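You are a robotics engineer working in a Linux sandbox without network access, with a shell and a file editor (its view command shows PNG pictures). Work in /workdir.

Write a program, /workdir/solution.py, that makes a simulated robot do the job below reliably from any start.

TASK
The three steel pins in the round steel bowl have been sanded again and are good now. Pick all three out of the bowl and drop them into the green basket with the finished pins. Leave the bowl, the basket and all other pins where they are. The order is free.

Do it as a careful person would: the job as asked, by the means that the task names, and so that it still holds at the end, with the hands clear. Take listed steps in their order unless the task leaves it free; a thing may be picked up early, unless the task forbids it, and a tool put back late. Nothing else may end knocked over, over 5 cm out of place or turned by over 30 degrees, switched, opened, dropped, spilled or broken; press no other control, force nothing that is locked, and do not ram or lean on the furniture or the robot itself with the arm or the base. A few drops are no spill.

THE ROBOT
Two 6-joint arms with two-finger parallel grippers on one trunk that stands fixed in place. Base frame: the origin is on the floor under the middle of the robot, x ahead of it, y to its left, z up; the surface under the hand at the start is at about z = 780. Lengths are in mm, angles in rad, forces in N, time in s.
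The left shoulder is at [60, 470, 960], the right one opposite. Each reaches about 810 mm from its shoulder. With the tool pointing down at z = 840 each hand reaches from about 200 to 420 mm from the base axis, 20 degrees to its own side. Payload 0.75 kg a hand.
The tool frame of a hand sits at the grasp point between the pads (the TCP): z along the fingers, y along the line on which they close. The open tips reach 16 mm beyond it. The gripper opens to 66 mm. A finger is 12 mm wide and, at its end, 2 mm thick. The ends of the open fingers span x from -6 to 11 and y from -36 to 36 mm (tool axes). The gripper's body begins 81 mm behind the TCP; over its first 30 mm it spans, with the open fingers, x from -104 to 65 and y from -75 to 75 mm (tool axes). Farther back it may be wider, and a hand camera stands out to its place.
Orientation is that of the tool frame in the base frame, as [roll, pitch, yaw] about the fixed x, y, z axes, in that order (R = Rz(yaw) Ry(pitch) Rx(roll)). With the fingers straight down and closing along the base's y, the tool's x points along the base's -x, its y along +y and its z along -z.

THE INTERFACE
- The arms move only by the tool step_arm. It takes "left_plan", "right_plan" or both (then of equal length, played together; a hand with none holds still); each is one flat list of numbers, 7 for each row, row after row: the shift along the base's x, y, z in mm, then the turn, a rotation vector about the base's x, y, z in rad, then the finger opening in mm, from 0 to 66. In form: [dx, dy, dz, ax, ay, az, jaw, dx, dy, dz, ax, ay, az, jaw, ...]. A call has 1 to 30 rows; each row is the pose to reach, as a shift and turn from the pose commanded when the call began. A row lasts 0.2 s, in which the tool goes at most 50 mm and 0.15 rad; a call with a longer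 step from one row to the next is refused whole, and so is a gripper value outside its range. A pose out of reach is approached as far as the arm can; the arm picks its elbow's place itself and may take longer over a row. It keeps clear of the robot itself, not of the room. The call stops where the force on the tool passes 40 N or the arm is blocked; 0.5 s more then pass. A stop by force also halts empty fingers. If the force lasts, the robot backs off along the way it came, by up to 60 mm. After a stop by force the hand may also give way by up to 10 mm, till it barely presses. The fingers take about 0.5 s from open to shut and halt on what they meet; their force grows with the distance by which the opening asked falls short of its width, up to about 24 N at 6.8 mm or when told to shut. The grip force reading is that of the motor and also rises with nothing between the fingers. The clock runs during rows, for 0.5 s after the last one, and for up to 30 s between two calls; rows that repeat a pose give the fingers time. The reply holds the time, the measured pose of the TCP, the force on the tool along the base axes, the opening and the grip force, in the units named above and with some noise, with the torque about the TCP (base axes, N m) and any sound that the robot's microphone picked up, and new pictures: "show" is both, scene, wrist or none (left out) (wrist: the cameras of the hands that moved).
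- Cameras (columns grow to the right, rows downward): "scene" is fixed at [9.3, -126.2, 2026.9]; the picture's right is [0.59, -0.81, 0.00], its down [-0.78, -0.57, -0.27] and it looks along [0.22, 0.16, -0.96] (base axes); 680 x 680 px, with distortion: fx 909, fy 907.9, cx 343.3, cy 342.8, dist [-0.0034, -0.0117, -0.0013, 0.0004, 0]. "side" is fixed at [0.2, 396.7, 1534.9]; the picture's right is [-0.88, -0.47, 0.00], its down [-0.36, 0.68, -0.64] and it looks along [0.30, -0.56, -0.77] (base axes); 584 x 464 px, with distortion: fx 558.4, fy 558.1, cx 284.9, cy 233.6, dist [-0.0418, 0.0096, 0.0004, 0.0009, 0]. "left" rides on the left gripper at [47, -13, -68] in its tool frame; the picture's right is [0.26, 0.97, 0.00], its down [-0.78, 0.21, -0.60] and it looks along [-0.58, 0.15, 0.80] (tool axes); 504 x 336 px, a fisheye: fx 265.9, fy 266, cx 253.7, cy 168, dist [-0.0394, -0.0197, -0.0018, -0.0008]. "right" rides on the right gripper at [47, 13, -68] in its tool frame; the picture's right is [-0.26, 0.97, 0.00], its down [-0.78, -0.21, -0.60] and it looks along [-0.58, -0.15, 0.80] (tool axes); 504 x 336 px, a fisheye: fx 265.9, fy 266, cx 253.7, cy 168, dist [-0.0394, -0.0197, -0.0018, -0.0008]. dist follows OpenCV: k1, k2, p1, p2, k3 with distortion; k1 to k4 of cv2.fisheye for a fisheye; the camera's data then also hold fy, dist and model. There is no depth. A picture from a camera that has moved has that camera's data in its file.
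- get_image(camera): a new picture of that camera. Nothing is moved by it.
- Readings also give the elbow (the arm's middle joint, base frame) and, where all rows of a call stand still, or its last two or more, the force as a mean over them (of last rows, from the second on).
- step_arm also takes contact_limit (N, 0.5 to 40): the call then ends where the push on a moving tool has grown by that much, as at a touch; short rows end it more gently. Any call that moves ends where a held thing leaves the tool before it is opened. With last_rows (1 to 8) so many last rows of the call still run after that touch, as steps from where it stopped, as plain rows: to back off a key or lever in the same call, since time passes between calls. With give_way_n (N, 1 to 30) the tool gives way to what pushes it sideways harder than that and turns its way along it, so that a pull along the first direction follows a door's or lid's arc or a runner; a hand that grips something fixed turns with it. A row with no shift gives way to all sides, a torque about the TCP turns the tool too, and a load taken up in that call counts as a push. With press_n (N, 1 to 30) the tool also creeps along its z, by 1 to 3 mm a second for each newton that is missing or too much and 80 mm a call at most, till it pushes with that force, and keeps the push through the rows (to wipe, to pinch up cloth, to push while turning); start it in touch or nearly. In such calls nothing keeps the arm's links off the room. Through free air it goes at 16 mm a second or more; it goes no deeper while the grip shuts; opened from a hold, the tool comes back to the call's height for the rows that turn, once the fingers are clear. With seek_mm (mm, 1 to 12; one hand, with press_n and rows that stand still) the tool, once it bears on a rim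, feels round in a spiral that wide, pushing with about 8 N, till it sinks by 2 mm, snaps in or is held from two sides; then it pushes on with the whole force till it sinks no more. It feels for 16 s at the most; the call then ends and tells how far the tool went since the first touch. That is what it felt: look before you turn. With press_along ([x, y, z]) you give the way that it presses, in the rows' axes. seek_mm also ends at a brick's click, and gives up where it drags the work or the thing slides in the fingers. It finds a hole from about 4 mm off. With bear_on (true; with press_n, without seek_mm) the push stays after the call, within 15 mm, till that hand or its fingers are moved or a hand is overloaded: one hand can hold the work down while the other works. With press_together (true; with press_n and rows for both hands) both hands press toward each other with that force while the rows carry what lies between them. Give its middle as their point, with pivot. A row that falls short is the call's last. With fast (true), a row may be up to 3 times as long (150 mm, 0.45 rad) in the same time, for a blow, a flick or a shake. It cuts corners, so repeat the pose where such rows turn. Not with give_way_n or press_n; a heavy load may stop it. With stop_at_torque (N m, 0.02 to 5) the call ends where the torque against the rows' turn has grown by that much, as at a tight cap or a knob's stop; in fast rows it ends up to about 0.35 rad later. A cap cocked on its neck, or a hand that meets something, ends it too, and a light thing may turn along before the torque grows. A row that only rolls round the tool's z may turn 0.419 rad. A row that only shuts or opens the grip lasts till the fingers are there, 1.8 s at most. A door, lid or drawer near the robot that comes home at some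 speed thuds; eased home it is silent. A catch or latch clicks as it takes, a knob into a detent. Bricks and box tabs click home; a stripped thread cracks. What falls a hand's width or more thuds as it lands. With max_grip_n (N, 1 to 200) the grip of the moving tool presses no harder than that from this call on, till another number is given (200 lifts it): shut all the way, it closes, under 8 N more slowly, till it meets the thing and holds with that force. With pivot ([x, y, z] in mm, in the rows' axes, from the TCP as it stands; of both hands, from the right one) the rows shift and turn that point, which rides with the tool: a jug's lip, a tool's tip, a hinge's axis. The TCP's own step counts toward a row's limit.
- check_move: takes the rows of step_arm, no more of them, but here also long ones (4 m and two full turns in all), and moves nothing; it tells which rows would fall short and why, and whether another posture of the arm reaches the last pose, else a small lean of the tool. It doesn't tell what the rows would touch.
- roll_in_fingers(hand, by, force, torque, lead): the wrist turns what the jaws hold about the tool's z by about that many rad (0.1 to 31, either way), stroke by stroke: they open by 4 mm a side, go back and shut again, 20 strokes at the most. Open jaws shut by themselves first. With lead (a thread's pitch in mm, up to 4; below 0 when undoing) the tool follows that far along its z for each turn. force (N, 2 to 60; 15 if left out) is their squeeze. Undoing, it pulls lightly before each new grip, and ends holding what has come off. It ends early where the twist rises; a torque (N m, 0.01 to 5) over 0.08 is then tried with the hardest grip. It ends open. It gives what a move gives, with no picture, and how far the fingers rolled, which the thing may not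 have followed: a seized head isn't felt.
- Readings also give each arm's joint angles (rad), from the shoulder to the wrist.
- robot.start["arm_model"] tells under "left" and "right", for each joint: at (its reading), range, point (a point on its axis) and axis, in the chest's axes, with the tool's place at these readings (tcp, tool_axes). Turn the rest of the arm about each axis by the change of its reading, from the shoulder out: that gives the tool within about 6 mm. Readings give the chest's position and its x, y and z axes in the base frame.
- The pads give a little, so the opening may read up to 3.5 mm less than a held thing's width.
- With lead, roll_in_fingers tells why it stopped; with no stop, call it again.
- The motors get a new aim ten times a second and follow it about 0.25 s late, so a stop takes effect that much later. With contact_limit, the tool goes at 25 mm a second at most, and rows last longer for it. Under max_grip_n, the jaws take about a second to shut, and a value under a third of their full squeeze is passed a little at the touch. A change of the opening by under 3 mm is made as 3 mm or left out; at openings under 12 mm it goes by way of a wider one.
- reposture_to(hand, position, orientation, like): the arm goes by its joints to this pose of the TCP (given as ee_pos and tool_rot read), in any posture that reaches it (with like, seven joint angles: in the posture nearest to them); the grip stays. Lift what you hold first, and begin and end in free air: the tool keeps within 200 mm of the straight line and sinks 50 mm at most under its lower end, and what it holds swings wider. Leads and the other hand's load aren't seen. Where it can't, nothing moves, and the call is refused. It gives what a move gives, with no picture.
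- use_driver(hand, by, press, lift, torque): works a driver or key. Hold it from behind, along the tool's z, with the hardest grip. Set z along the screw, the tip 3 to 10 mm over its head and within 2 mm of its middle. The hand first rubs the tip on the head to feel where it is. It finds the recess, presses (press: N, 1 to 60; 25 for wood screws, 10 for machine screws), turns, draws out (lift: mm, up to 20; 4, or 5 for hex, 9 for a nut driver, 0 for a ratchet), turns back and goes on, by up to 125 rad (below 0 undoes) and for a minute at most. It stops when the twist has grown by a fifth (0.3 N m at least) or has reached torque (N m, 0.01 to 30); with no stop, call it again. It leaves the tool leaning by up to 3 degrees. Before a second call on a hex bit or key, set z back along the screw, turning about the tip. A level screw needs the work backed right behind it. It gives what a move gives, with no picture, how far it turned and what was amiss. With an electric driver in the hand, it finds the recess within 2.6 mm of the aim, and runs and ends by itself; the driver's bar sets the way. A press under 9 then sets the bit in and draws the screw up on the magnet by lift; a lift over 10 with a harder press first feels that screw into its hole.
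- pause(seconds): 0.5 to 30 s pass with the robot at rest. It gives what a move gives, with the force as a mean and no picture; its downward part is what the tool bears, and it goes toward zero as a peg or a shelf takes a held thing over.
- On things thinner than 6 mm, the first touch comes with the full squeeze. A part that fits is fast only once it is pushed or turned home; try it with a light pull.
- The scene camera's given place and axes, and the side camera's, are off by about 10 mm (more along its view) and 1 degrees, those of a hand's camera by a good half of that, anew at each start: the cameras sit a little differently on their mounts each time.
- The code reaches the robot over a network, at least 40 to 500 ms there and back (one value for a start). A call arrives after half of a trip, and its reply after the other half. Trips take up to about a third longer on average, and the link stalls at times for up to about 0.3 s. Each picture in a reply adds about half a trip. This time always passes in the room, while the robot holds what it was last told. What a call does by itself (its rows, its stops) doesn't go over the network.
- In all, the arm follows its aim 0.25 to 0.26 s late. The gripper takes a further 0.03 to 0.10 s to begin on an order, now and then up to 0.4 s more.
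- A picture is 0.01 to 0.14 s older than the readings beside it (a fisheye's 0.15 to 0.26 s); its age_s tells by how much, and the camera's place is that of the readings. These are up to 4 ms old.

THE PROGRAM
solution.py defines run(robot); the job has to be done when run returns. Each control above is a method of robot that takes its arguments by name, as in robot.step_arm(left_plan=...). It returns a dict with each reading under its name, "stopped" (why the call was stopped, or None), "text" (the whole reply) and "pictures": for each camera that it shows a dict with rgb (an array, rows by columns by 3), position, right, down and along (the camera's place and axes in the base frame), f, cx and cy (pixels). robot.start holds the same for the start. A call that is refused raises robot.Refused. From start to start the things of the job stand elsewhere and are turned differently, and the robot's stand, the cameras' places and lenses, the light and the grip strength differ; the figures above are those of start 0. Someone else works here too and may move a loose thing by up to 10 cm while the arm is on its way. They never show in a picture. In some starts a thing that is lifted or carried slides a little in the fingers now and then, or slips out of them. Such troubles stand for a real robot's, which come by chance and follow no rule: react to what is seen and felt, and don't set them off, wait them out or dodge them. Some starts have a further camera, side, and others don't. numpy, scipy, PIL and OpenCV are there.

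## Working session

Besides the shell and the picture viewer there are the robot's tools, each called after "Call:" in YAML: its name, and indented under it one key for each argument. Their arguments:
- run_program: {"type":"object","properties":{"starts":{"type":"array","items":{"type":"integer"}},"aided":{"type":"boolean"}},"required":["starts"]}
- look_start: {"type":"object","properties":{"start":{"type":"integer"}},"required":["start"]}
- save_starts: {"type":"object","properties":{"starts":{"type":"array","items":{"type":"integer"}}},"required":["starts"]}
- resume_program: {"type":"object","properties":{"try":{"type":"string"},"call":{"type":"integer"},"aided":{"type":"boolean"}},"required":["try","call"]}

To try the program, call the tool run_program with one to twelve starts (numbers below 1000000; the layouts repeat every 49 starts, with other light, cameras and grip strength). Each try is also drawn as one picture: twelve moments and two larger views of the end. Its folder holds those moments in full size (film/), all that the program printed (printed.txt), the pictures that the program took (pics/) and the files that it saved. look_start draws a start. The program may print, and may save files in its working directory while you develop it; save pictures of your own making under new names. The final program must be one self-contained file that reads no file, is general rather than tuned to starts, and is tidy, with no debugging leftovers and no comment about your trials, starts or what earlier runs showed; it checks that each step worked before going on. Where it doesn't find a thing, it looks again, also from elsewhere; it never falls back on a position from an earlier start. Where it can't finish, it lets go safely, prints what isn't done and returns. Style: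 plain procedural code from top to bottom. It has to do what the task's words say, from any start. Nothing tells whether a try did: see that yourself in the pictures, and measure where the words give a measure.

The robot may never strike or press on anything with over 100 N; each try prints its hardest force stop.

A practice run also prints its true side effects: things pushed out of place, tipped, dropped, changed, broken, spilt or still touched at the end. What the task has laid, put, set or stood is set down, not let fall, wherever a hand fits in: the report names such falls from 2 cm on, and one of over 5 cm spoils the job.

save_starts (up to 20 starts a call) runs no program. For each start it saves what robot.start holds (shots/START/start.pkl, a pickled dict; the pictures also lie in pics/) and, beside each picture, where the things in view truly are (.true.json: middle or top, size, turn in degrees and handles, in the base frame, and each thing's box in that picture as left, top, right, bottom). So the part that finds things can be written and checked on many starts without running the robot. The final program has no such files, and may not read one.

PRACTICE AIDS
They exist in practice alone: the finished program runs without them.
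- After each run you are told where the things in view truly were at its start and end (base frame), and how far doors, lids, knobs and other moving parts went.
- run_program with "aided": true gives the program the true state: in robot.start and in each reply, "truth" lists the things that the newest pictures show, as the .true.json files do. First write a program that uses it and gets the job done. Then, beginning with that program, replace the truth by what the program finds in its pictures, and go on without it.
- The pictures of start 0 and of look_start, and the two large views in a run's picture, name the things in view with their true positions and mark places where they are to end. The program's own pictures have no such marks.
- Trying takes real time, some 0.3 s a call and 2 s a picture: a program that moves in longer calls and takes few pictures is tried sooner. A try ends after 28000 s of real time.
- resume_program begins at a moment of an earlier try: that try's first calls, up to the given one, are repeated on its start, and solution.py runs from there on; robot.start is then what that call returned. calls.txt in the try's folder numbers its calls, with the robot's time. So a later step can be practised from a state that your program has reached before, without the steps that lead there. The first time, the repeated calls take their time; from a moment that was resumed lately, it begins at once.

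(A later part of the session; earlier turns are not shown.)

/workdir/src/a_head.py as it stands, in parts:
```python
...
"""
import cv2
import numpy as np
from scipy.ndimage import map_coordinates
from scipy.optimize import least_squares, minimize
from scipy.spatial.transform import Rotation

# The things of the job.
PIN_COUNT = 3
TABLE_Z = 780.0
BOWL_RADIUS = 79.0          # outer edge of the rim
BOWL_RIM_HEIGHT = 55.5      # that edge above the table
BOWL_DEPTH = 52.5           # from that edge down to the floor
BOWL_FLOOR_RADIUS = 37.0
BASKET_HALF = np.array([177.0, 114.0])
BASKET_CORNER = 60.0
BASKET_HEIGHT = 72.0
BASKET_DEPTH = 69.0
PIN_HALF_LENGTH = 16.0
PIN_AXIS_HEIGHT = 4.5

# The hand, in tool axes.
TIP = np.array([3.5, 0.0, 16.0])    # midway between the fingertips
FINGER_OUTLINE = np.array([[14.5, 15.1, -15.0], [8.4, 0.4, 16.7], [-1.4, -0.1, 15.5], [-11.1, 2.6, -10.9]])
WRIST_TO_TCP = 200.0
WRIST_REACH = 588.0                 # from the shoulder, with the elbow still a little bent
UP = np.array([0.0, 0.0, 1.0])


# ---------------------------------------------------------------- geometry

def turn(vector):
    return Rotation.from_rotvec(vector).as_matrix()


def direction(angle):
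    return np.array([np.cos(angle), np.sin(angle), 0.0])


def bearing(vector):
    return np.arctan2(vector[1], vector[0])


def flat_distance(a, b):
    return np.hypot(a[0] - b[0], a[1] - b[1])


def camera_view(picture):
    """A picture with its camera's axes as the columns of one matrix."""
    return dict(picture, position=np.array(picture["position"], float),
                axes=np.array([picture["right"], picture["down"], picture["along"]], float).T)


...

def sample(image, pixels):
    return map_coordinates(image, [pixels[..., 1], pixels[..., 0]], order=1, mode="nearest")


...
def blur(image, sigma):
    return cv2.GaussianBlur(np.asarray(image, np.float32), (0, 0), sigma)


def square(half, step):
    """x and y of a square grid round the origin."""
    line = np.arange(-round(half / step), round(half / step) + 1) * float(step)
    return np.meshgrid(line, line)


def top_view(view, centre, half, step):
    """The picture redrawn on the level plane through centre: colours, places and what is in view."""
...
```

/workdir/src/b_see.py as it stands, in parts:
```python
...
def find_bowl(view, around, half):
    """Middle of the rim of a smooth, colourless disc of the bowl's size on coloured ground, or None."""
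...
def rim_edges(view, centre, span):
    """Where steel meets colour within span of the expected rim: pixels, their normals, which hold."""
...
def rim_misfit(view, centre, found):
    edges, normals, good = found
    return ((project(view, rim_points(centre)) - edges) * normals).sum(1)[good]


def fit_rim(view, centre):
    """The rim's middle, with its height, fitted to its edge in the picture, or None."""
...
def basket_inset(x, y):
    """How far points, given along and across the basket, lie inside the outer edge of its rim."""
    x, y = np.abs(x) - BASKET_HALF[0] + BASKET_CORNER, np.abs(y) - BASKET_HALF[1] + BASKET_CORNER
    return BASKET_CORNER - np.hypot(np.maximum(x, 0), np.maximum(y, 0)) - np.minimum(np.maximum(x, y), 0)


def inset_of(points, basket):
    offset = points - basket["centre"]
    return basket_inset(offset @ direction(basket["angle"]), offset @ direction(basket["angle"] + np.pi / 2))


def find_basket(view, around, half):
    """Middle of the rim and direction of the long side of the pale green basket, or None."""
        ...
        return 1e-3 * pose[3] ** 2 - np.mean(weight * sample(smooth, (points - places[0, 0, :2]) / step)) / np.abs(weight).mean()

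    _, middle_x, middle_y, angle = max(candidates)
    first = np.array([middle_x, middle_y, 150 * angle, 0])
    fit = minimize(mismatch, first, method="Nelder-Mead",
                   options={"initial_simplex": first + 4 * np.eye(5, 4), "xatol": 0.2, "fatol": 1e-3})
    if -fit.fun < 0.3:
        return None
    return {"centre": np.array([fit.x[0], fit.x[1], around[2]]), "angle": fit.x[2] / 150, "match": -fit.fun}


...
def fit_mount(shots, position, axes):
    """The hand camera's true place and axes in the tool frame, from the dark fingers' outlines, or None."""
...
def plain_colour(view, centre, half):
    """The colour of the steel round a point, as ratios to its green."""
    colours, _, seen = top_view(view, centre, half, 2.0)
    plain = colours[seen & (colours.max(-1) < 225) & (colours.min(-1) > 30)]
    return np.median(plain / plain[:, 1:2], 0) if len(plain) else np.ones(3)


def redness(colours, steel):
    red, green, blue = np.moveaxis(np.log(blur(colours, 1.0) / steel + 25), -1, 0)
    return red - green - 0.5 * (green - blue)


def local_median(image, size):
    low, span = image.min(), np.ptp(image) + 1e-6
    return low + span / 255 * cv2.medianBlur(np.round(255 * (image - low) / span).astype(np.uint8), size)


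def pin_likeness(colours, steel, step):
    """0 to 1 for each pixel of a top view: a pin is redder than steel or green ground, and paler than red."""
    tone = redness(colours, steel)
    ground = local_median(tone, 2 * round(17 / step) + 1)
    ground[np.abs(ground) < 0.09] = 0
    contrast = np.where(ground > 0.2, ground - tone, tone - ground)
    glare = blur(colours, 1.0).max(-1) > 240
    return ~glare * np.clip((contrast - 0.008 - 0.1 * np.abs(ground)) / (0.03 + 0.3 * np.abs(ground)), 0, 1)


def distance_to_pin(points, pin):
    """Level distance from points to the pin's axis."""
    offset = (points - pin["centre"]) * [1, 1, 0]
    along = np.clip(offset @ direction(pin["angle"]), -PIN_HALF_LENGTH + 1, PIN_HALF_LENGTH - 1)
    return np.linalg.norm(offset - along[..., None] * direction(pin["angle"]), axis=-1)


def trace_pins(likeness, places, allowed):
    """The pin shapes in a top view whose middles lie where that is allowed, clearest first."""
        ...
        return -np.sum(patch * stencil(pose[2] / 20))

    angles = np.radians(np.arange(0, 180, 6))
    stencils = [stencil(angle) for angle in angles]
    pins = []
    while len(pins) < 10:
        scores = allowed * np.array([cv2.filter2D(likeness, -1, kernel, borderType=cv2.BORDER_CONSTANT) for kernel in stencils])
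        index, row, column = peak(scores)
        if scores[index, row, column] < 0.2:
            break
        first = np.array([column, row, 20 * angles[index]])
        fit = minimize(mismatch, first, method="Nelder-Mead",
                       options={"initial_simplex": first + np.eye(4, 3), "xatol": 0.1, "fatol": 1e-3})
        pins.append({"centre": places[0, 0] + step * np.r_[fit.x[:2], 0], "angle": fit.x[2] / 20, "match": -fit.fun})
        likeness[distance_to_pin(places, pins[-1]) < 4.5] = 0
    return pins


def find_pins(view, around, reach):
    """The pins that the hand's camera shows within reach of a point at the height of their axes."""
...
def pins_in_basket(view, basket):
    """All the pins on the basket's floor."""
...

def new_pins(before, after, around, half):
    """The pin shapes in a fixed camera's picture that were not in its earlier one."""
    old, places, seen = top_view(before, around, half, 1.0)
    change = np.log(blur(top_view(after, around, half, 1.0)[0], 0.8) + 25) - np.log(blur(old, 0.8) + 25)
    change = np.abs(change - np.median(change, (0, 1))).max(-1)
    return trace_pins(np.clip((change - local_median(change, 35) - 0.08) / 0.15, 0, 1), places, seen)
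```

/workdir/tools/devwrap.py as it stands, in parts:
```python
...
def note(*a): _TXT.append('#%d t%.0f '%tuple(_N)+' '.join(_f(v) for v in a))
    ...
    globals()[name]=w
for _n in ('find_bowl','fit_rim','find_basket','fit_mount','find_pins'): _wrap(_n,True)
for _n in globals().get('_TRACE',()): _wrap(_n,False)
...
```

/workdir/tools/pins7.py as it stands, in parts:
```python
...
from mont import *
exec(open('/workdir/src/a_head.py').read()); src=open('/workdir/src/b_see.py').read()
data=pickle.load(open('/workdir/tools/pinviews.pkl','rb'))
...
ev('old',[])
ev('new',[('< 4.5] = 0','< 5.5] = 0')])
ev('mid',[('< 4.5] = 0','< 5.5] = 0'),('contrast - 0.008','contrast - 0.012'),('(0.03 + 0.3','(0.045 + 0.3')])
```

```bash
cd /workdir && python3 - <<'E'
s=open('src/b_see.py').read()
for a,b in [('< 4.5] = 0','< 5.5] = 0'),('contrast - 0.008','contrast - 0.012'),('(0.03 + 0.3','(0.045 + 0.3'),('scores[index, row, column] < 0.2:','scores[index, row, column] < 0.33:')]:
    assert a in s; s=s.replace(a,b)
i=s.index('def new_pins')
s=s[:i]+'''def new_pins(before, after, around, site):
    """The pin shapes on the table, clear of bowl and basket, that a fixed camera's earlier picture lacks."""
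    old, places, seen = top_view(before, around, 140, 1.0)
    change = np.log(blur(top_view(after, around, 140, 1.0)[0], 0.8) + 25) - np.log(blur(old, 0.8) + 25)
    change = np.abs(change - np.median(change, (0, 1))).max(-1)
    bowl, basket = site["bowl"], site["basket"]
    seen &= np.linalg.norm(at_height(after, places, bowl[2]) - bowl, axis=-1) > BOWL_RADIUS
    seen &= inset_of(at_height(after, places, basket["centre"][2]), basket) < 0
    return trace_pins(seen * np.clip((change - local_median(change, 35) - 0.08) / 0.15, 0, 1), places, seen)


def red_places(view, centre):
    """Points on the top of the red bar, which lies level with centre."""
    colours, places, seen = top_view(view, centre, 75, 3.0)
    return places[seen & (redness(colours, view["steel"]) > 0.22)]
'''
s=s.replace('''    return {"centre": np.array([fit.x[0], fit.x[1], around[2]]), "angle": fit.x[2] / 150, "match": -fit.fun}''','''    return {"centre": np.array([fit.x[0], fit.x[1], around[2]]), "angle": fit.x[2] / 150, "match": -fit.fun}''')
open('src/b_see.py','w').write(s)

s=open('src/a_head.py').read()
i=s.index('# The things of the job.'); j=s.index('# ---------------------------------------------------------------- geometry')
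s=s[:i]+'''# The things of the job.
PIN_COUNT = 3
PIN_HALF_LENGTH = 16.0
PIN_AXIS_HEIGHT = 4.0
TABLE_Z = 780.0
BAR_HEIGHT = 33.0           # the red bar between bowl and basket
BOWL_RADIUS = 79.0          # outer edge of the rim
BOWL_HEIGHT = 55.5          # that edge above the table
BOWL_DEPTH = 52.0           # from that edge down to the floor
BASKET_HALF = np.array([177.0, 114.0])
BASKET_CORNER = 60.0
BASKET_HEIGHT = 72.0
BASKET_DEPTH = 69.0
# Walls: heights from the rim's edge, and how far inside that edge the inner and the outer face lie there.
BOWL_WALL = ([-52.0, -25.0, -10.0, -4.0], [43.0, 22.0, 14.0, 10.0], [38.0, 15.0, 7.0, 0.0])
BASKET_WALL = ([-69.0, -18.0, -12.0], [45.0, 25.0, 22.0], [24.0, 10.0, 0.0])

# The hand, in tool axes.
TIP = np.array([3.5, 0.0, 16.0])    # midway between the fingertips
FINGER_OUTLINE = np.array([[14.5, 15.1, -15.0], [8.4, 0.4, 16.7], [-1.4, -0.1, 15.5], [-11.1, 2.6, -10.9]])
WRIST_TO_TCP = 200.0
WRIST_REACH = 588.0                 # from the shoulder, with the elbow still a little bent
WIDE_OPEN = 66.0

CLEAR_Z = TABLE_Z + BASKET_HEIGHT + 42.0    # fingertips at this height pass over bowl and basket
UP = np.array([0.0, 0.0, 1.0])
FLAT = np.array([1.0, 1.0, 0.0])


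'''+s[j:]
s=s.replace('''def sample(image''','''def at_height(view, points, z):
    """The points slid along the camera's lines of sight to a height."""
    rays = points - view["position"]
    return view["position"] + rays * (z - view["position"][2]) / rays[..., 2:]


def sample(image''')
s=s.replace('import cv2\n','from itertools import combinations, product\n\nimport cv2\n').replace('from scipy.spatial.transform','from scipy.spatial.distance import cdist\nfrom scipy.spatial.transform')
open('src/a_head.py','w').write(s)
E
cat > src/c_arm.py <<'E'


# ---------------------------------------------------------------- moving an arm

def read_pose(reading, hand):
    return np.array(reading[hand + "_ee_pos"], float), Rotation.from_euler("xyz", reading[hand + "_tool_rot"]).as_matrix()


def new_arm(robot, hand):
    """All that is known of one arm: its last reading and command, and its calibration."""
    start = robot.start
    position, axes = read_pose(start, hand)
    camera = camera_view(start["pictures"][hand])
    shoulder = np.array(start["chest position"]) + np.array(start["chest axes"]).T @ start["arm_model"][hand]["point"][1]
    return {"robot": robot, "hand": hand, "shoulder": shoulder, "reading": start, "aim": (position, axes),
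            "jaw": WIDE_OPEN, "lean": np.eye(3), "steel": np.ones(3),
            "mount": (axes.T @ (camera["position"] - position), axes.T @ camera["axes"]),
            "offsets": {name: np.zeros(3) for name in ("scene", "side") if name in start["pictures"]}}


def tip_pose(arm):
    """Where the fingertips are, and the tool's true axes."""
    position, axes = read_pose(arm["reading"], arm["hand"])
    return position + arm["lean"] @ axes @ TIP, arm["lean"] @ axes


def opening(arm):
    return arm["reading"][arm["hand"] + "_opening"]


def holds_pin(arm):
    return arm["jaw"] == 0 and opening(arm) > 1.5


def shift(arm, move=(0, 0, 0), rotation=(0, 0, 0), pace=25.0, rest=0, **options):
    """Shift and turn the command, by pace mm a row on average; False where the call was stopped."""
    move, rotation = np.array(move, float), np.array(rotation, float)
    count = int(np.clip(np.ceil(max(np.linalg.norm(move) / pace, np.linalg.norm(rotation) / 0.09)), 1, 30 - rest))
    shares = np.arange(1, count + 1) / count
    shares = np.r_[(shares + (1 - np.cos(np.pi * shares)) / 2) / 2, np.ones(rest)]
    plan = [float(value) for share in shares for value in (*(share * move), *(share * rotation), arm["jaw"])]
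    try:
        arm["reading"] = arm["robot"].step_arm(**{arm["hand"] + "_plan": plan}, **options)
    except arm["robot"].Refused:
        return False
    if arm["reading"]["stopped"] or "out of reach" in arm["reading"]["text"]:
        arm["aim"] = read_pose(arm["reading"], arm["hand"])
        return False
    arm["aim"] = (arm["aim"][0] + move, turn(rotation) @ arm["aim"][1])
    return True


def go(arm, tip, axes, **options):
    """Send the fingertips straight to a place, with the tool truly along the given axes."""
    position, aimed = arm["aim"]
    rotation = Rotation.from_matrix(arm["lean"].T @ axes @ aimed.T).as_rotvec()
    return shift(arm, tip - axes @ TIP - position, rotation, **options)


def set_jaw(arm, width, **options):
    arm["jaw"] = width
    return shift(arm, **options)


def steer(arm, error, sink):
    """Move the fingertips sideways and down. The stiff wrist makes the first millimetres, the soft arm the rest."""
    fingers = arm["aim"][1][:, 2]
    swing = error * min(1.0, 4.0 / max(np.linalg.norm(error), 1e-6))
    rotation = np.cross(fingers, swing) / (WRIST_TO_TCP + TIP[2])
    return shift(arm, np.cross(rotation, WRIST_TO_TCP * fingers) + error - swing - sink * UP, rotation, pace=6.0)


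def down_axes(heading):
    """Tool axes with the fingers straight down and the camera facing along heading."""
    return np.stack([-direction(heading), direction(heading + np.pi / 2), -UP], 1)


def outward(arm, place):
    return bearing(place - arm["shoulder"])


def within_reach(arm, tip, axes):
    wrist = tip - axes @ TIP - WRIST_TO_TCP * (arm["lean"].T @ axes)[:, 2]
    return np.linalg.norm(wrist - arm["shoulder"]) <= WRIST_REACH


def reaching_axes(arm, tip, heading):
    """Tool axes for a heading, with the fingers as nearly down as the reach allows."""
    hinge = direction(outward(arm, tip) - np.pi / 2)
    for tilt in np.radians(np.arange(0, 76)):
        axes = turn(tilt * hinge) @ down_axes(heading)
        if within_reach(arm, tip, axes):
            break
    return axes


def withdraw(arm):
    """Draw the hand back along its fingers till they are above the things."""
    tip, axes = tip_pose(arm)
    if tip[2] > CLEAR_Z - 25:
        return True
    return go(arm, tip + axes[:, 2] * (CLEAR_Z - tip[2]) / min(axes[2, 2], -0.6), axes, pace=14.0)


def travel(arm, tip, heading, **options):
    """Go above the things to a place; after a stop, once more, unless a pin was lost."""
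    held = holds_pin(arm)
    for _ in range(2):
        if withdraw(arm) and go(arm, tip, reaching_axes(arm, tip, heading), **options):
            return True
        if held and not holds_pin(arm):
            break
    return False


def park(arm):
    """Take the hand to its own side, out of the fixed cameras' view of the job."""
    return travel(arm, arm["shoulder"] + [210, -30 * np.sign(arm["shoulder"][1]), 90], 0.0, pace=35.0)


def shoot(arm):
    """A picture from the hand's camera, taken once the arm has come to rest."""
    for _ in range(6):
        before = tip_pose(arm)[0]
        shift(arm, show="wrist")
        if np.linalg.norm(tip_pose(arm)[0] - before) < 1.5:
            break
    return {"picture": arm["reading"]["pictures"][arm["hand"]], "opening": opening(arm),
            "pose": read_pose(arm["reading"], arm["hand"])}


def look_at(arm, target, back, aside, above, swing=0.0):
    """A shot of the target, with the open fingertips so far back, aside and above it."""
    heading = outward(arm, target) + swing
    withdraw(arm)
    arm["jaw"] = WIDE_OPEN
    travel(arm, target - back * direction(heading) + aside * direction(heading + np.pi / 2) + above * UP, heading, rest=2)
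    return shoot(arm)


def hand_view(arm, shot):
    """A shot with its camera and the fingers where the calibration puts them."""
    position, axes = shot["pose"][0], arm["lean"] @ shot["pose"][1]
    fingers = [position + ((FINGER_OUTLINE + [0, shot["opening"] / 2, 0]) * [1, side, 1]) @ axes.T for side in (-1, 1)]
    return dict(shot["picture"], position=position + axes @ arm["mount"][0], axes=axes @ arm["mount"][1],
                fingers=fingers, steel=arm["steel"])


def fixed_view(arm, name):
    """A new picture of a fixed camera, shifted so that it agrees with the arm."""
    view = camera_view(arm["robot"].get_image(camera=name)["pictures"][name])
    return dict(view, position=view["position"] + arm["offsets"][name])
E
cat > src/d_job.py <<'E'


# ---------------------------------------------------------------- looking for the things

def lookouts(arm):
    """Views of the hand's camera from high above the middle of the table, one after the other."""
    for x, y in ((360, -100), (360, 80), (280, -220)):
        yield hand_view(arm, look_at(arm, np.array([x, y, TABLE_Z]), 30, 0, 260))


def sight_bowl(arm, view):
    bowl = find_bowl(view, np.array([350, -100, TABLE_Z + BOWL_HEIGHT]), 250)
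    return bowl if bowl is not None and flat_distance(bowl, arm["shoulder"]) < 700 else None


def bowl_in_shot(arm, shot, guess):
    view = hand_view(arm, shot)
    rough = find_bowl(view, guess, 130)
    return None if rough is None else fit_rim(view, rough)


def seek_bowl(arm, guess):
    """The middle of the bowl's rim, seen from above: where it is expected, or else where any camera shows it."""
    def guesses():
        if guess is not None:
            yield guess
        park(arm)
        yield from [sight_bowl(arm, fixed_view(arm, name)) for name in arm["offsets"]]
        yield from (sight_bowl(arm, view) for view in lookouts(arm))

    for place in guesses():
        if place is not None:
            bowl = bowl_in_shot(arm, look_at(arm, place, 10, 0, 130), place)
            if bowl is not None:
                return bowl
    return None


def calibrate_mount(arm):
    """Find how the hand's camera truly sits, from its view of the fingers at three openings."""
    shots = []
    for width in (WIDE_OPEN, 44.0, 24.0):
        set_jaw(arm, width)
        shots.append(shoot(arm))
    mount = fit_mount(shots, *arm["mount"])
    if mount is not None:
        arm["mount"] = mount
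    return mount is not None


def calibrate_lean(arm, bowl):
    """Find how the tool truly leans, from three views of the bowl's rim. Gives the rim's middle, or None."""
    shots, found = [], []
    for back, aside, above in ((50, 25, 115), (30, -25, 85), (22, 0, 48)):
        shots.append(look_at(arm, bowl, back, aside, above))
        bowl = bowl_in_shot(arm, shots[-1], bowl)
        if bowl is None:
            return None
        found.append(rim_edges(hand_view(arm, shots[-1]), bowl, 2.5))

    def misfit(guess):
        leaning = dict(arm, lean=turn(guess[3:]))
        return np.concatenate([rim_misfit(hand_view(leaning, shot), guess[:3], edges)
                               for shot, edges in zip(shots, found)] + [guess[3:] / 0.03])

    fit = least_squares(misfit, np.r_[bowl, Rotation.from_matrix(arm["lean"]).as_rotvec()], x_scale="jac")
    fit = least_squares(misfit, fit.x, loss="cauchy", x_scale="jac")
    note("lean", np.degrees(fit.x[3:]), fit.x[:3], np.percentile(np.abs(fit.fun), [50, 80]) * 10, len(fit.fun))
    if np.percentile(np.abs(fit.fun), 80) > 2.0 or np.linalg.norm(fit.x[3:]) > 0.2:
        return None
    arm["lean"] = turn(fit.x[3:])
    arm["steel"] = plain_colour(hand_view(arm, shots[-1]), fit.x[:3] - BOWL_DEPTH * UP, 50)
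    return fit.x[:3]


def calibrate(arm):
    """Bring the hand's camera and the fixed ones into line with the arm. Gives the bowl's place, or None."""
    mounted = False
    for attempt in range(4):
        park(arm)
        before = {name: sight_bowl(arm, fixed_view(arm, name)) for name in arm["offsets"]}
        before = {name: place for name, place in before.items() if place is not None}
        if not mounted:
            over = next(iter(before.values()), np.array([350, -100, TABLE_Z + BOWL_HEIGHT]))
            look_at(arm, over, 10, 30 * attempt, 130)
            mounted = calibrate_mount(arm)
        bowl = seek_bowl(arm, next(iter(before.values()), None)) if mounted else None
        bowl = None if bowl is None else calibrate_lean(arm, bowl)
        if bowl is None:
            continue
        park(arm)
        after = {name: sight_bowl(arm, fixed_view(arm, name)) for name in before}
        after = {name: place for name, place in after.items() if place is not None and flat_distance(place, bowl) < 50}
        if all(flat_distance(before[name], place) < 5 for name, place in after.items()) and (after or attempt):
            for name, place in after.items():
                arm["offsets"][name] = bowl - place
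            return bowl
    return None


def sight_basket(view, bowl):
    return find_basket(view, np.array([450, 120, bowl[2] - BOWL_HEIGHT + BASKET_HEIGHT]), 300)


def seek_basket(arm, bowl, with_hand):
    """The basket as the first camera shows it that can see it, or None."""
    views = chain((fixed_view(arm, name) for name in arm["offsets"]), lookouts(arm) if with_hand else ())
    return next((basket for basket in (sight_basket(view, bowl) for view in views) if basket), None)


def seek_basket_pins(arm, basket, expected):
    """The pins in the basket; while fewer than expected show, it is looked into from elsewhere."""
    end = drop_spots(arm, basket)[0]
    views = chain((fixed_view(arm, name) for name in arm["offsets"]),
                  (hand_view(arm, look_at(arm, end, 15, 0, 75, swing)) for swing in (-np.pi / 2, 0.0)))
    pins = []
    for view in views:
        pins = max(pins, pins_in_basket(view, basket), key=len)
        if len(pins) >= expected:
            break
    return pins


def seek_bowl_pins(arm, site):
    """The pins in the bowl, whose place is measured anew; None where the bowl itself isn't found."""
    empty_views = 0
    for _ in range(5):
        shot = look_at(arm, site["bowl"], 22, 0, 48, -0.9 * empty_views)
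        bowl = bowl_in_shot(arm, shot, site["bowl"])
        in_place = bowl is not None and flat_distance(bowl, site["bowl"]) < 15
        bowl = seek_bowl(arm, site["bowl"]) if bowl is None else bowl
        if bowl is None:
            return None
        site["bowl"] = bowl
        if in_place:
            pins = find_pins(hand_view(arm, shot), bowl - (BOWL_DEPTH - PIN_AXIS_HEIGHT) * UP, 42)
            empty_views += not pins
            if pins or empty_views == 2:
                return pins
    return None


def seek_lost_pins(arm, site, pictures, losses):
    """Pins that have turned up on the table or the bar near where one was lost, as the hand's camera measures them."""
    table = site["bowl"][2] - BOWL_HEIGHT
    park(arm)
    marks = []
    for name, before in pictures.items():
        after = fixed_view(arm, name)
        for place in losses:
            for mark in new_pins(before, after, np.r_[place[:2], table + PIN_AXIS_HEIGHT], site):
                if all(flat_distance(mark["centre"], other["centre"]) > 20 for other in marks):
                    marks.append(dict(mark, view=after))
    pins = []
    for mark in marks[:4]:
        views = [hand_view(arm, look_at(arm, mark["centre"], 10, 0, 125, swing)) for swing in (-1.5, 0.0, 1.5)]
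        pairs = []
        for floor in (table, table + BAR_HEIGHT):
            place = at_height(mark["view"], mark["centre"], floor + PIN_AXIS_HEIGHT)
            sightings = [pin for view in views for pin in find_pins(view, place, 16)[:1]
                         if abs(np.sin(pin["angle"] - mark["angle"])) < 0.4]
            pairs += [pair for pair in combinations(sightings, 2) if flat_distance(pair[0]["centre"], pair[1]["centre"]) < 6]
        if pairs:
            pin = max(chain(*pairs), key=lambda pin: pin["match"])
            top = np.r_[pin["centre"][:2], table + BAR_HEIGHT]
            pins.append(dict(pin, bar=red_places(views[1], top) if pin["centre"][2] < top[2] else []))
    return pins


# ---------------------------------------------------------------- room for the hand

def hand_points(jaw):
    """Points on the outside of the fingers, the camera and the body, from the fingertips, in tool axes."""
    fingers = [[edge * (5 + 0.3 * rise), side * (jaw / 2 + face * min(2 + 0.45 * rise, 26)), -rise]
               for rise, side, edge, face in product(range(0, 97, 6), (-1, 1), (-1, 0, 1), (0, 1))]
    camera = list(product((35, 58), (-25, 0, 25), (-76,)))
    body = [[x, y, z] for x, y, z in product(range(-107, 63, 13), range(-75, 76, 15), (-97, -127))
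            if abs(y) <= 30 or abs(x) <= 35]
    return np.array(fingers + camera + body, float)


def wall_room(inset, height, wall):
    """How far points keep from a vessel's wall, all of them inside or all outside, or above it."""
    heights, inner, outer = wall
    return max(np.maximum(gap, height - 2.5).min()
               for gap in (inset - np.interp(height, heights, inner), np.interp(height, heights, outer) - inset))


def room_round(points, site, bar=()):
    """How far points keep from the bowl, the basket and the bar."""
    bowl, basket = site["bowl"], site["basket"]
    room = min(wall_room(BOWL_RADIUS - np.linalg.norm((points - bowl) * FLAT, axis=1), points[:, 2] - bowl[2], BOWL_WALL),
               wall_room(inset_of(points, basket), points[:, 2] - basket["centre"][2], BASKET_WALL))
    if len(bar):
        room = min(room, np.maximum(cdist(points[:, :2], bar[:, :2]).min(1) - 3, points[:, 2] - bar[0, 2]).min())
    return room


def plan_grasp(arm, pin, neighbours, site, bar):
    """The grasp across the pin's shank that leaves the fingers the most room, or None."""
    heading = outward(arm, pin["centre"])
    heading += (pin["angle"] - heading + np.pi / 2) % np.pi - np.pi / 2
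    along, across = direction(heading), direction(heading + np.pi / 2)
    grasps = []
    for slide, left, right in product((0.0, -4.0, 4.0), (5.5, 7.5, 9.0), (5.5, 7.5, 9.0)):
        middle = pin["centre"] + slide * along - PIN_AXIS_HEIGHT * UP
        ends = np.array([middle + side * across + end * along for side in (left + 0.5, -right - 0.5) for end in (-5, 0, 5)])
        play = min([left - 3, right - 3] + [distance_to_pin(ends, other).min() - 3.5 for other in neighbours if other is not pin])
        hand = hand_points(left + right)
        for roll, pitch in np.radians(list(product((0, -7, 7, -14, 14, -21, 21), (0, -15, 15, -30, 30)))):
            axes = turn(roll * along + pitch * across) @ down_axes(heading)
            points = hand @ axes.T
            tip = middle + (left - right) / 2 * across - points[:, 2].min() * UP
            if within_reach(arm, tip, axes):
                room = room_round(tip + points, site, bar)
                merit = min(play, room) + 0.05 * (left + right) - 0.2 * abs(slide) - 5 * np.hypot(roll, pitch)
                grasps.append({"pin": pin, "tip": tip, "axes": axes, "heading": heading, "jaw": left + right,
                               "room": room, "merit": merit})
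                if room >= play:
                    break
    return max(grasps, key=lambda grasp: grasp["merit"], default=None)


def drop_spots(arm, basket):
    """Places well inside the basket, at the height of its rim, the nearest first."""
    x, y = square(BASKET_HALF[0], 5.0)
    inside = basket_inset(x, y) >= 58
    spots = basket["centre"] + x[inside, None] * direction(basket["angle"]) + y[inside, None] * direction(basket["angle"] + np.pi / 2)
    return spots[np.argsort(np.linalg.norm(spots - arm["shoulder"], axis=1))]


def plan_drop(arm, site):
    """The lowest pose over the nearest free spot of the basket in which the hand touches nothing, or None."""
    basket = site["basket"]
    hand = hand_points(20.0)
    for spot in drop_spots(arm, basket)[:150]:
        heading = outward(arm, spot)
        length = spot + np.array([-PIN_HALF_LENGTH, 0, PIN_HALF_LENGTH])[:, None] * direction(heading)
        if any(distance_to_pin(length, pin).min() < 16 for pin in site["lying"]):
            continue
        for height in np.arange(18.0, 150.0, 3.0):
            tip = spot + (height - BASKET_DEPTH) * UP
            axes = reaching_axes(arm, tip, heading)
            if not within_reach(arm, tip, axes):
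                continue
            if room_round(tip + hand @ axes.T, site) >= 10:
                return tip, axes
    return None


# ---------------------------------------------------------------- the job

def lower_onto(arm, grasp, press):
    """Steer the fingertips down on both sides of the pin, to its floor; press is how much deeper to feel for that."""
    back = grasp["axes"][:, 2] / grasp["axes"][2, 2]

    def state():
        offset = tip_pose(arm)[0] - grasp["tip"]
        return offset[2], offset[2] * back - offset

    arm["jaw"] = grasp["jaw"]
    for _ in range(14):
        height, error = state()
        note("steer", error @ direction(grasp["heading"]), error @ direction(grasp["heading"] + np.pi / 2), height)
        if height < 13.5 and abs(error @ grasp["axes"][:, 1]) < 0.9 and np.linalg.norm(error) < 2.2:
            break
        sink = np.clip(height - 11.0, 0, 12)
        if not steer(arm, error - sink * back * FLAT, sink):
            return False
    for goal in (3.5, 0.5 - press, 0.0):
        height, error = state()
        note("down", error @ direction(grasp["heading"]), error @ direction(grasp["heading"] + np.pi / 2), height)
        if goal == 0 and height < 1.8:
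            break
        if np.linalg.norm(error) > 4 or not steer(arm, 0.6 * error - (height - goal) * back * FLAT, height - goal):
            return False
    return state()[0] < 3.5 + press / 2


def pick(arm, site, pins, misses):
    """Take hold of the pin that is easiest to grasp. True where the shut fingers hold it."""
    grasps = [plan_grasp(arm, pin, pins, site, pin.get("bar", ())) for pin in pins]
    grasps = [grasp for grasp in grasps if grasp and grasp["room"] > (1 if "bar" in grasp["pin"] else -6)]
    if not grasps:
        return False
    grasp = sorted(grasps, key=lambda grasp: -grasp["merit"])[misses % len(grasps)]
    pin, axes = grasp["pin"], grasp["axes"]
    bar, back = pin.get("bar", ()), axes[:, 2] / axes[2, 2]
    arm["jaw"] = 36.0
    hover = grasp["tip"] + 32 * back - 4 * direction(grasp["heading"])
    while room_round(hover + hand_points(arm["jaw"]) @ axes.T, site, bar) < 5:
        hover = hover + 4 * back
    above = hover + max(CLEAR_Z - 25 - hover[2], 0) * back
    if not (go(arm, above, axes) and go(arm, hover, axes, pace=15.0, rest=1)):
        return False
    near = find_pins(hand_view(arm, shoot(arm)), pin["centre"], 30)
    same = [other for other in near if flat_distance(other["centre"], pin["centre"]) < 8
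            and abs(np.sin(other["angle"] - pin["angle"])) < 0.3]
    if not same:
        return False
    note("refind", same[0]["centre"] - pin["centre"], np.degrees(same[0]["angle"] - pin["angle"]), same[0]["match"], hover[2] - grasp["tip"][2])
    grasp = plan_grasp(arm, same[0], near, site, bar)
    ...
E
```

```text
(no output)
```

```bash
cd /workdir && python3 - <<'E'
s=open('src/d_job.py').read()
i=s.index('    grasp = plan_grasp(arm, same[0], near, site, bar)')
s=s[:i]+'''    grasp["tip"] = grasp["tip"] + same[0]["centre"] - pin["centre"]
    if not lower_onto(arm, grasp, 4.0 if "bar" in pin else min(misses, 4.0)):
        return False
    set_jaw(arm, 0.0, rest=2)
    note("shut", opening(arm), tip_pose(arm)[0][2] - grasp["tip"][2], grasp["jaw"], grasp["room"], np.degrees(np.arccos(-axes[2, 2])))
    if opening(arm) > 7.5 and misses < 3:   # two pins, or a head
        set_jaw(arm, grasp["jaw"], rest=2)
    return holds_pin(arm)


def deliver(arm, site):
    """Carry the held pin over the basket and drop it in. True where it was let go there."""
    for _ in range(3):
        pose = plan_drop(arm, site)
        if pose is None:
            return False
        tip, axes = pose
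        above = np.r_[tip[:2], max(CLEAR_Z, tip[2] + 30)]
        if not (travel(arm, above, outward(arm, tip)) and holds_pin(arm)):
            return False
        basket = seek_basket(arm, site["bowl"], with_hand=False)
        if basket is None:
            if not travel(arm, np.r_[site["bowl"][:2], CLEAR_Z], outward(arm, site["bowl"])):
                return False
            basket = seek_basket(arm, site["bowl"], with_hand=False) or sight_basket(hand_view(arm, shoot(arm)), site["bowl"])
            if basket is None or not travel(arm, above, outward(arm, tip)):
                return False
        note("recheck", basket["centre"] - site["basket"]["centre"], np.degrees(basket["angle"] - site["basket"]["angle"]), inset_of(tip, basket) - inset_of(tip, site["basket"]))
        if flat_distance(basket["centre"], site["basket"]["centre"]) < 12 and abs(np.sin(basket["angle"] - site["basket"]["angle"])) < 0.08:
            go(arm, tip, axes, pace=12.0, rest=1)
            note("release", tip - basket["centre"] + BASKET_DEPTH * UP, tip_pose(arm)[0] - tip, np.degrees(np.arccos(-axes[2, 2])), arm["reading"]["right_contact_force"])
            if not holds_pin(arm) or inset_of(tip_pose(arm)[0], basket) < 35:
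                return False
            set_jaw(arm, 20.0, rest=2)
            return opening(arm) > 12
        site["basket"] = basket
        site["lying"] = seek_basket_pins(arm, basket, 0)
    return False


def put_back(arm, site):
    """Lay the held pin back into the bowl."""
    heading = outward(arm, site["bowl"])
    travel(arm, np.r_[site["bowl"][:2], CLEAR_Z], heading, rest=2)
    bowl = bowl_in_shot(arm, shoot(arm), site["bowl"])
    tip = (site["bowl"] if bowl is None else bowl) - (BOWL_DEPTH - 16) * UP
    travel(arm, np.r_[tip[:2], CLEAR_Z], heading)
    go(arm, tip, reaching_axes(arm, tip, heading), pace=12.0)
    set_jaw(arm, 16.0, rest=2)


def move_pins(arm):
    """Move the pins one by one. Gives how many are seen in the basket, and why it ended where that is too few."""
    site = {"bowl": calibrate(arm), "pushed": np.zeros(3)}
    if site["bowl"] is None:
        return 0, "the bowl was not found"
    pictures = {name: fixed_view(arm, name) for name in arm["offsets"]}
    finished, landed, dropped, misses, losses = None, 0, 0, 0, []
    for tries_left in range(14, -1, -1):
        site["basket"] = seek_basket(arm, site["bowl"], with_hand=True)
        if site["basket"] is None:
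            return landed, "the basket was not found"
        site["lying"] = seek_basket_pins(arm, site["basket"], 1 if finished is None else finished + dropped)
        finished = len(site["lying"]) if finished is None else finished
        landed = len(site["lying"]) - finished
        note("count", finished, landed, dropped, misses, site["pushed"])
        if min(dropped, landed) >= PIN_COUNT:
            return landed, ""
        pins = seek_bowl_pins(arm, site)
        if pins is None:
            return landed, "the bowl was not found again"
        if not pins and landed < PIN_COUNT:
            pins = seek_lost_pins(arm, site, pictures, losses)
        if not pins:
            return landed, "the bowl is empty and no lost pin is in sight"
        if plan_drop(arm, site) is None:
            return landed, "the basket is out of reach"
        if tries_left == 0 or misses > 5 or np.linalg.norm(site["pushed"]) > 35:
            break
        misses += 1
        if pick(arm, site, pins, misses - 1):
            misses = 0
            if deliver(arm, site):
                dropped += 1
            elif holds_pin(arm):
                put_back(arm, site)
            else:
                losses.append(tip_pose(arm)[0])
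        park(arm)
    return landed, "a pin could not be grasped and carried"


def run(robot):
    park(new_arm(robot, "left"))
    arm = new_arm(robot, "right")
    landed, reason = move_pins(arm)
    park(arm)
    if landed >= PIN_COUNT:
        print("Done: all three pins are in the basket.")
    else:
        print(f"Not done: {max(landed, 0)} of {PIN_COUNT} pins are seen in the basket; {reason}.")
'''
s=s.replace('''        in_place = bowl is not None and flat_distance(bowl, site["bowl"]) < 15
        bowl = seek_bowl(arm, site["bowl"]) if bowl is None else bowl
        if bowl is None:
            return None
        site["bowl"] = bowl
        if in_place:
            pins =''','''        if bowl is None or flat_distance(bowl, site["bowl"]) > 25:
            site["bowl"] = seek_bowl(arm, site["bowl"] if bowl is None else bowl)
            if site["bowl"] is None:
                return None
        else:
            site["pushed"] += (bowl - site["bowl"]) * FLAT
            site["bowl"] = bowl
            pins =''')
open('src/d_job.py','w').write(s)
s=open('src/a_head.py').read()
s=s.replace('import combinations','import chain, combinations')
open('src/a_head.py','w').write(s)
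s=open('tools/devwrap.py').read()
s=s.replace("('find_bowl','fit_rim','find_basket','fit_mount','find_pins')","('find_bowl','fit_rim','find_basket','fit_mount','find_pins','pins_in_basket','new_pins')")
open('tools/devwrap.py','w').write(s)
E
cat src/[a-d]_*.py tools/devwrap.py > solution.py && python3 -c "import solution" && wc solution.py
```

```text
 1005  5865 46955 solution.py
```

Call:
run_program:
  starts: [18,15,50,52]

```text
start 18: the program ran to its end; ended at 136 s after 88 calls; force stops 0; side effects: none; picture: runs/009_start18/film.png
truly, at the start (base frame, mm): rejected pin middle [296.0, -102.0, 788.0], turned -82.0 degrees; green basket middle [358.0, 193.0, 817.0], turned 15.0 degrees; rejected pin middle [310.0, -107.0, 788.0], turned 95.0 degrees; rejected pin middle [324.0, -105.0, 788.0], turned -96.0 degrees; rough pin middle [415.0, -245.0, 800.0], turned -138.0 degrees; rough pin middle [403.0, -234.0, 793.0], turned 30.0 degrees; rough pin middle [389.0, -259.0, 795.0], turned -165.0 degrees; rough pin middle [393.0, -268.0, 796.0], turned -170.0 degrees; rough pin middle [428.0, -249.0, 798.0], turned 120.0 degrees; rough pin middle [422.0, -258.0, 797.0], turned -93.0 degrees; rough pin middle [443.0, -202.0, 797.0], turned 99.0 degrees; rough pin middle [412.0, -241.0, 792.0], turned 56.0 degrees; rough pin middle [409.0, -258.0, 793.0], turned -72.0 degrees; rough pin middle [450.0, -233.0, 799.0], turned -2.0 degrees; rough pin middle [439.0, -227.0, 796.0], turned 30.0 degrees; rough pin middle [357.0, -257.0, 788.0], turned -153.0 degrees
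truly, at the end (base frame, mm): rejected pin middle [326.0, 95.0, 787.0], turned -117.0 degrees; green basket middle [358.0, 193.0, 817.0], turned 15.0 degrees; rejected pin middle [357.0, 71.0, 787.0], turned 60.0 degrees; rejected pin middle [332.0, 65.0, 787.0], turned -118.0 degrees; on-off key middle [289.0, 469.0, 817.0], slid to -0.0 (shut 0.0, open 2.0); tare key middle [282.0, 505.0, 817.0], slid to -0.0 (shut 0.0, open 2.0); sanding sponge middle [305.0, -372.0, 793.0]; parts scale middle [342.0, 537.0, 802.0], turned -80.0 degrees; rough pin middle [390.0, -381.0, 784.0], turned 125.0 degrees; rough pin middle [371.0, -343.0, 784.0], turned 83.0 degrees; rough pin middle [388.0, -365.0, 784.0], turned -47.0 degrees; rough pin middle [393.0, -353.0, 784.0], turned 128.0 degrees; rough pin middle [429.0, -435.0, 784.0], turned 35.0 degrees; rough pin middle [418.0, -379.0, 784.0], turned 59.0 degrees; rough pin middle [415.0, -368.0, 784.0], turned 47.0 degrees; rough pin middle [412.0, -344.0, 784.0], turned 80.0 degrees
truly, parts that move: on-off key slides from 0 (shut) to 2 (open) mm: -0 at the start, -0 to -0 on the way, -0 at the end; tare key slides from 0 (shut) to 2 (open) mm: -0 at the start, -0 to -0 on the way, -0 at the end
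Done: all three pins are in the basket.

start 15: the program ran to its end; ended at 143 s after 86 calls; force stops 0; side effects: none; picture: runs/009_start15/film.png
truly, at the start (base frame, mm): rejected pin middle [296.0, -102.0, 788.0], turned -82.0 degrees; green basket middle [407.0, 213.0, 817.0], turned 3.0 degrees; rejected pin middle [310.0, -107.0, 788.0], turned 95.0 degrees; rejected pin middle [324.0, -105.0, 788.0], turned -96.0 degrees; rough pin middle [415.0, -246.0, 800.0], turned -138.0 degrees; rough pin middle [389.0, -259.0, 795.0], turned -165.0 degrees; rough pin middle [392.0, -268.0, 796.0], turned -170.0 degrees; rough pin middle [403.0, -234.0, 793.0], turned 30.0 degrees; rough pin middle [357.0, -257.0, 788.0], turned -153.0 degrees; rough pin middle [409.0, -258.0, 793.0], turned -72.0 degrees; rough pin middle [421.0, -258.0, 797.0], turned -93.0 degrees; rough pin middle [428.0, -249.0, 798.0], turned 120.0 degrees; rough pin middle [412.0, -241.0, 792.0], turned 56.0 degrees; rough pin middle [352.0, -241.0, 784.0], turned 62.0 degrees; rough pin middle [393.0, -263.0, 789.0], turned 113.0 degrees; rough pin middle [450.0, -233.0, 799.0], turned -2.0 degrees
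truly, at the end (base frame, mm): rejected pin middle [356.0, 87.0, 787.0], turned -116.0 degrees; green basket middle [407.0, 213.0, 817.0], turned 3.0 degrees; rejected pin middle [371.0, 92.0, 787.0], turned 52.0 degrees; rejected pin middle [394.0, 85.0, 787.0], turned -120.0 degrees; on-off key middle [289.0, 469.0, 817.0], slid to -0.0 (shut 0.0, open 2.0); tare key middle [282.0, 505.0, 817.0], slid to -0.0 (shut 0.0, open 2.0); sanding sponge middle [305.0, -372.0, 793.0]; parts scale middle [342.0, 537.0, 802.0], turned -80.0 degrees; rough pin middle [390.0, -381.0, 784.0], turned 125.0 degrees; rough pin middle [371.0, -343.0, 784.0], turned 83.0 degrees; rough pin middle [388.0, -365.0, 784.0], turned -47.0 degrees; rough pin middle [393.0, -353.0, 784.0], turned 128.0 degrees; rough pin middle [429.0, -435.0, 784.0], turned 35.0 degrees; rough pin middle [418.0, -380.0, 784.0], turned 59.0 degrees; rough pin middle [415.0, -368.0, 784.0], turned 47.0 degrees; rough pin middle [412.0, -344.0, 784.0], turned 80.0 degrees
truly, parts that move: on-off key slides from 0 (shut) to 2 (open) mm: -0 at the start, -0 to -0 on the way, -0 at the end; tare key slides from 0 (shut) to 2 (open) mm: -0 at the start, -0 to -0 on the way, -0 at the end
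Done: all three pins are in the basket.

start 50: the program ran to its end; ended at 161 s after 87 calls; force stops 0; side effects: none; picture: runs/009_start50/film.png
truly, at the start (base frame, mm): rejected pin middle [346.0, -52.0, 788.0], turned -82.0 degrees; green basket middle [479.0, 239.0, 817.0], turned 5.0 degrees; rejected pin middle [360.0, -57.0, 788.0], turned 95.0 degrees; rejected pin middle [374.0, -55.0, 788.0], turned -96.0 degrees; steel bowl middle [360.0, -55.0, 809.0], turned -90.0 degrees; finished pin middle [456.0, 228.0, 787.0], turned 85.0 degrees; finished pin middle [444.0, 254.0, 787.0], turned 8.0 degrees; finished pin middle [501.0, 247.0, 787.0], turned -49.0 degrees; rough pin middle [416.0, -125.0, 784.0], turned -156.0 degrees; rough pin middle [402.0, -191.0, 784.0], turned 62.0 degrees; finished pin middle [527.0, 229.0, 787.0], turned 108.0 degrees; rough pin middle [407.0, -207.0, 788.0], turned -153.0 degrees; rough pin middle [410.0, -219.0, 784.0], turned -146.0 degrees; rough pin middle [439.0, -209.0, 795.0], turned -165.0 degrees; rough pin middle [426.0, -204.0, 784.0], turned -32.0 degrees; rough pin middle [453.0, -184.0, 793.0], turned 30.0 degrees
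truly, at the end (base frame, mm): rejected pin middle [419.0, 108.0, 787.0], turned -127.0 degrees; green basket middle [479.0, 227.0, 817.0], turned 2.0 degrees; rejected pin middle [452.0, 113.0, 787.0], turned 54.0 degrees; rejected pin middle [431.0, 104.0, 787.0], turned -128.0 degrees; on-off key middle [339.0, 519.0, 817.0], slid to -0.0 (shut 0.0, open 2.0); tare key middle [332.0, 555.0, 817.0], slid to -0.0 (shut 0.0, open 2.0); sanding sponge middle [355.0, -322.0, 793.0]; parts scale middle [392.0, 587.0, 802.0], turned -80.0 degrees; pink rag middle [409.0, -590.0, 783.0], its own corners [[355.0, -546.0, 781.0], [353.0, -551.0, 783.0], [354.0, -553.0, 784.0], [357.0, -548.0, 787.0]], 27% lying open; rough pin middle [440.0, -331.0, 784.0], turned 125.0 degrees; rough pin middle [438.0, -315.0, 784.0], turned -47.0 degrees; rough pin middle [421.0, -293.0, 784.0], turned 83.0 degrees; rough pin middle [479.0, -385.0, 784.0], turned 35.0 degrees; rough pin middle [443.0, -303.0, 784.0], turned 128.0 degrees; rough pin middle [468.0, -329.0, 784.0], turned 59.0 degrees; rough pin middle [465.0, -318.0, 784.0], turned 47.0 degrees
truly, parts that move: on-off key slides from 0 (shut) to 2 (open) mm: -0 at the start, -0 to -0 on the way, -0 at the end; tare key slides from 0 (shut) to 2 (open) mm: -0 at the start, -0 to -0 on the way, -0 at the end
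Done: all three pins are in the basket.

start 52: the program ran to its end; ended at 155 s after 87 calls; force stops 0; side effects: none; picture: runs/009_start52/film.png
truly, at the start (base frame, mm): rejected pin middle [296.0, -52.0, 788.0], turned -82.0 degrees; green basket middle [508.0, 218.0, 817.0], turned -85.0 degrees; rejected pin middle [310.0, -57.0, 788.0], turned 95.0 degrees; rejected pin middle [324.0, -55.0, 788.0], turned -96.0 degrees; steel bowl middle [310.0, -55.0, 809.0], turned -90.0 degrees; rough pin middle [366.0, -125.0, 784.0], turned -156.0 degrees; rough pin middle [352.0, -191.0, 784.0], turned 62.0 degrees; rough pin middle [357.0, -207.0, 788.0], turned -153.0 degrees; rough pin middle [389.0, -209.0, 795.0], turned -165.0 degrees; rough pin middle [403.0, -184.0, 793.0], turned 30.0 degrees; rough pin middle [415.0, -195.0, 800.0], turned -138.0 degrees; rough pin middle [393.0, -218.0, 796.0], turned -170.0 degrees; rough pin middle [388.0, -186.0, 784.0], turned -9.0 degrees; rough pin middle [376.0, -204.0, 784.0], turned -32.0 degrees; rough pin middle [412.0, -191.0, 792.0], turned 56.0 degrees; rough pin middle [360.0, -219.0, 784.0], turned -146.0 degrees
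truly, at the end (base frame, mm): rejected pin middle [391.0, 146.0, 787.0], turned -118.0 degrees; green basket middle [507.0, 218.0, 817.0], turned -84.0 degrees; rejected pin middle [413.0, 154.0, 787.0], turned 60.0 degrees; rejected pin middle [430.0, 153.0, 787.0], turned -121.0 degrees; on-off key middle [289.0, 519.0, 817.0], slid to -0.0 (shut 0.0, open 2.0); tare key middle [282.0, 555.0, 817.0], slid to -0.0 (shut 0.0, open 2.0); sanding sponge middle [305.0, -322.0, 793.0]; parts scale middle [342.0, 587.0, 802.0], turned -80.0 degrees; rough pin middle [390.0, -331.0, 784.0], turned 125.0 degrees; rough pin middle [429.0, -385.0, 784.0], turned 35.0 degrees; rough pin middle [388.0, -315.0, 784.0], turned -47.0 degrees; rough pin middle [371.0, -293.0, 784.0], turned 83.0 degrees; pink rag middle [359.0, -590.0, 783.0], its own corners [[305.0, -546.0, 781.0], [303.0, -551.0, 783.0], [304.0, -553.0, 784.0], [307.0, -548.0, 787.0]], 27% lying open; rough pin middle [418.0, -329.0, 784.0], turned 59.0 degrees; rough pin middle [393.0, -303.0, 784.0], turned 128.0 degrees; rough pin middle [415.0, -318.0, 784.0], turned 47.0 degrees
truly, parts that move: on-off key slides from 0 (shut) to 2 (open) mm: -0 at the start, -0 to -0 on the way, -0 at the end; tare key slides from 0 (shut) to 2 (open) mm: -0 at the start, -0 to -0 on the way, -0 at the end
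Done: all three pins are in the basket.
```

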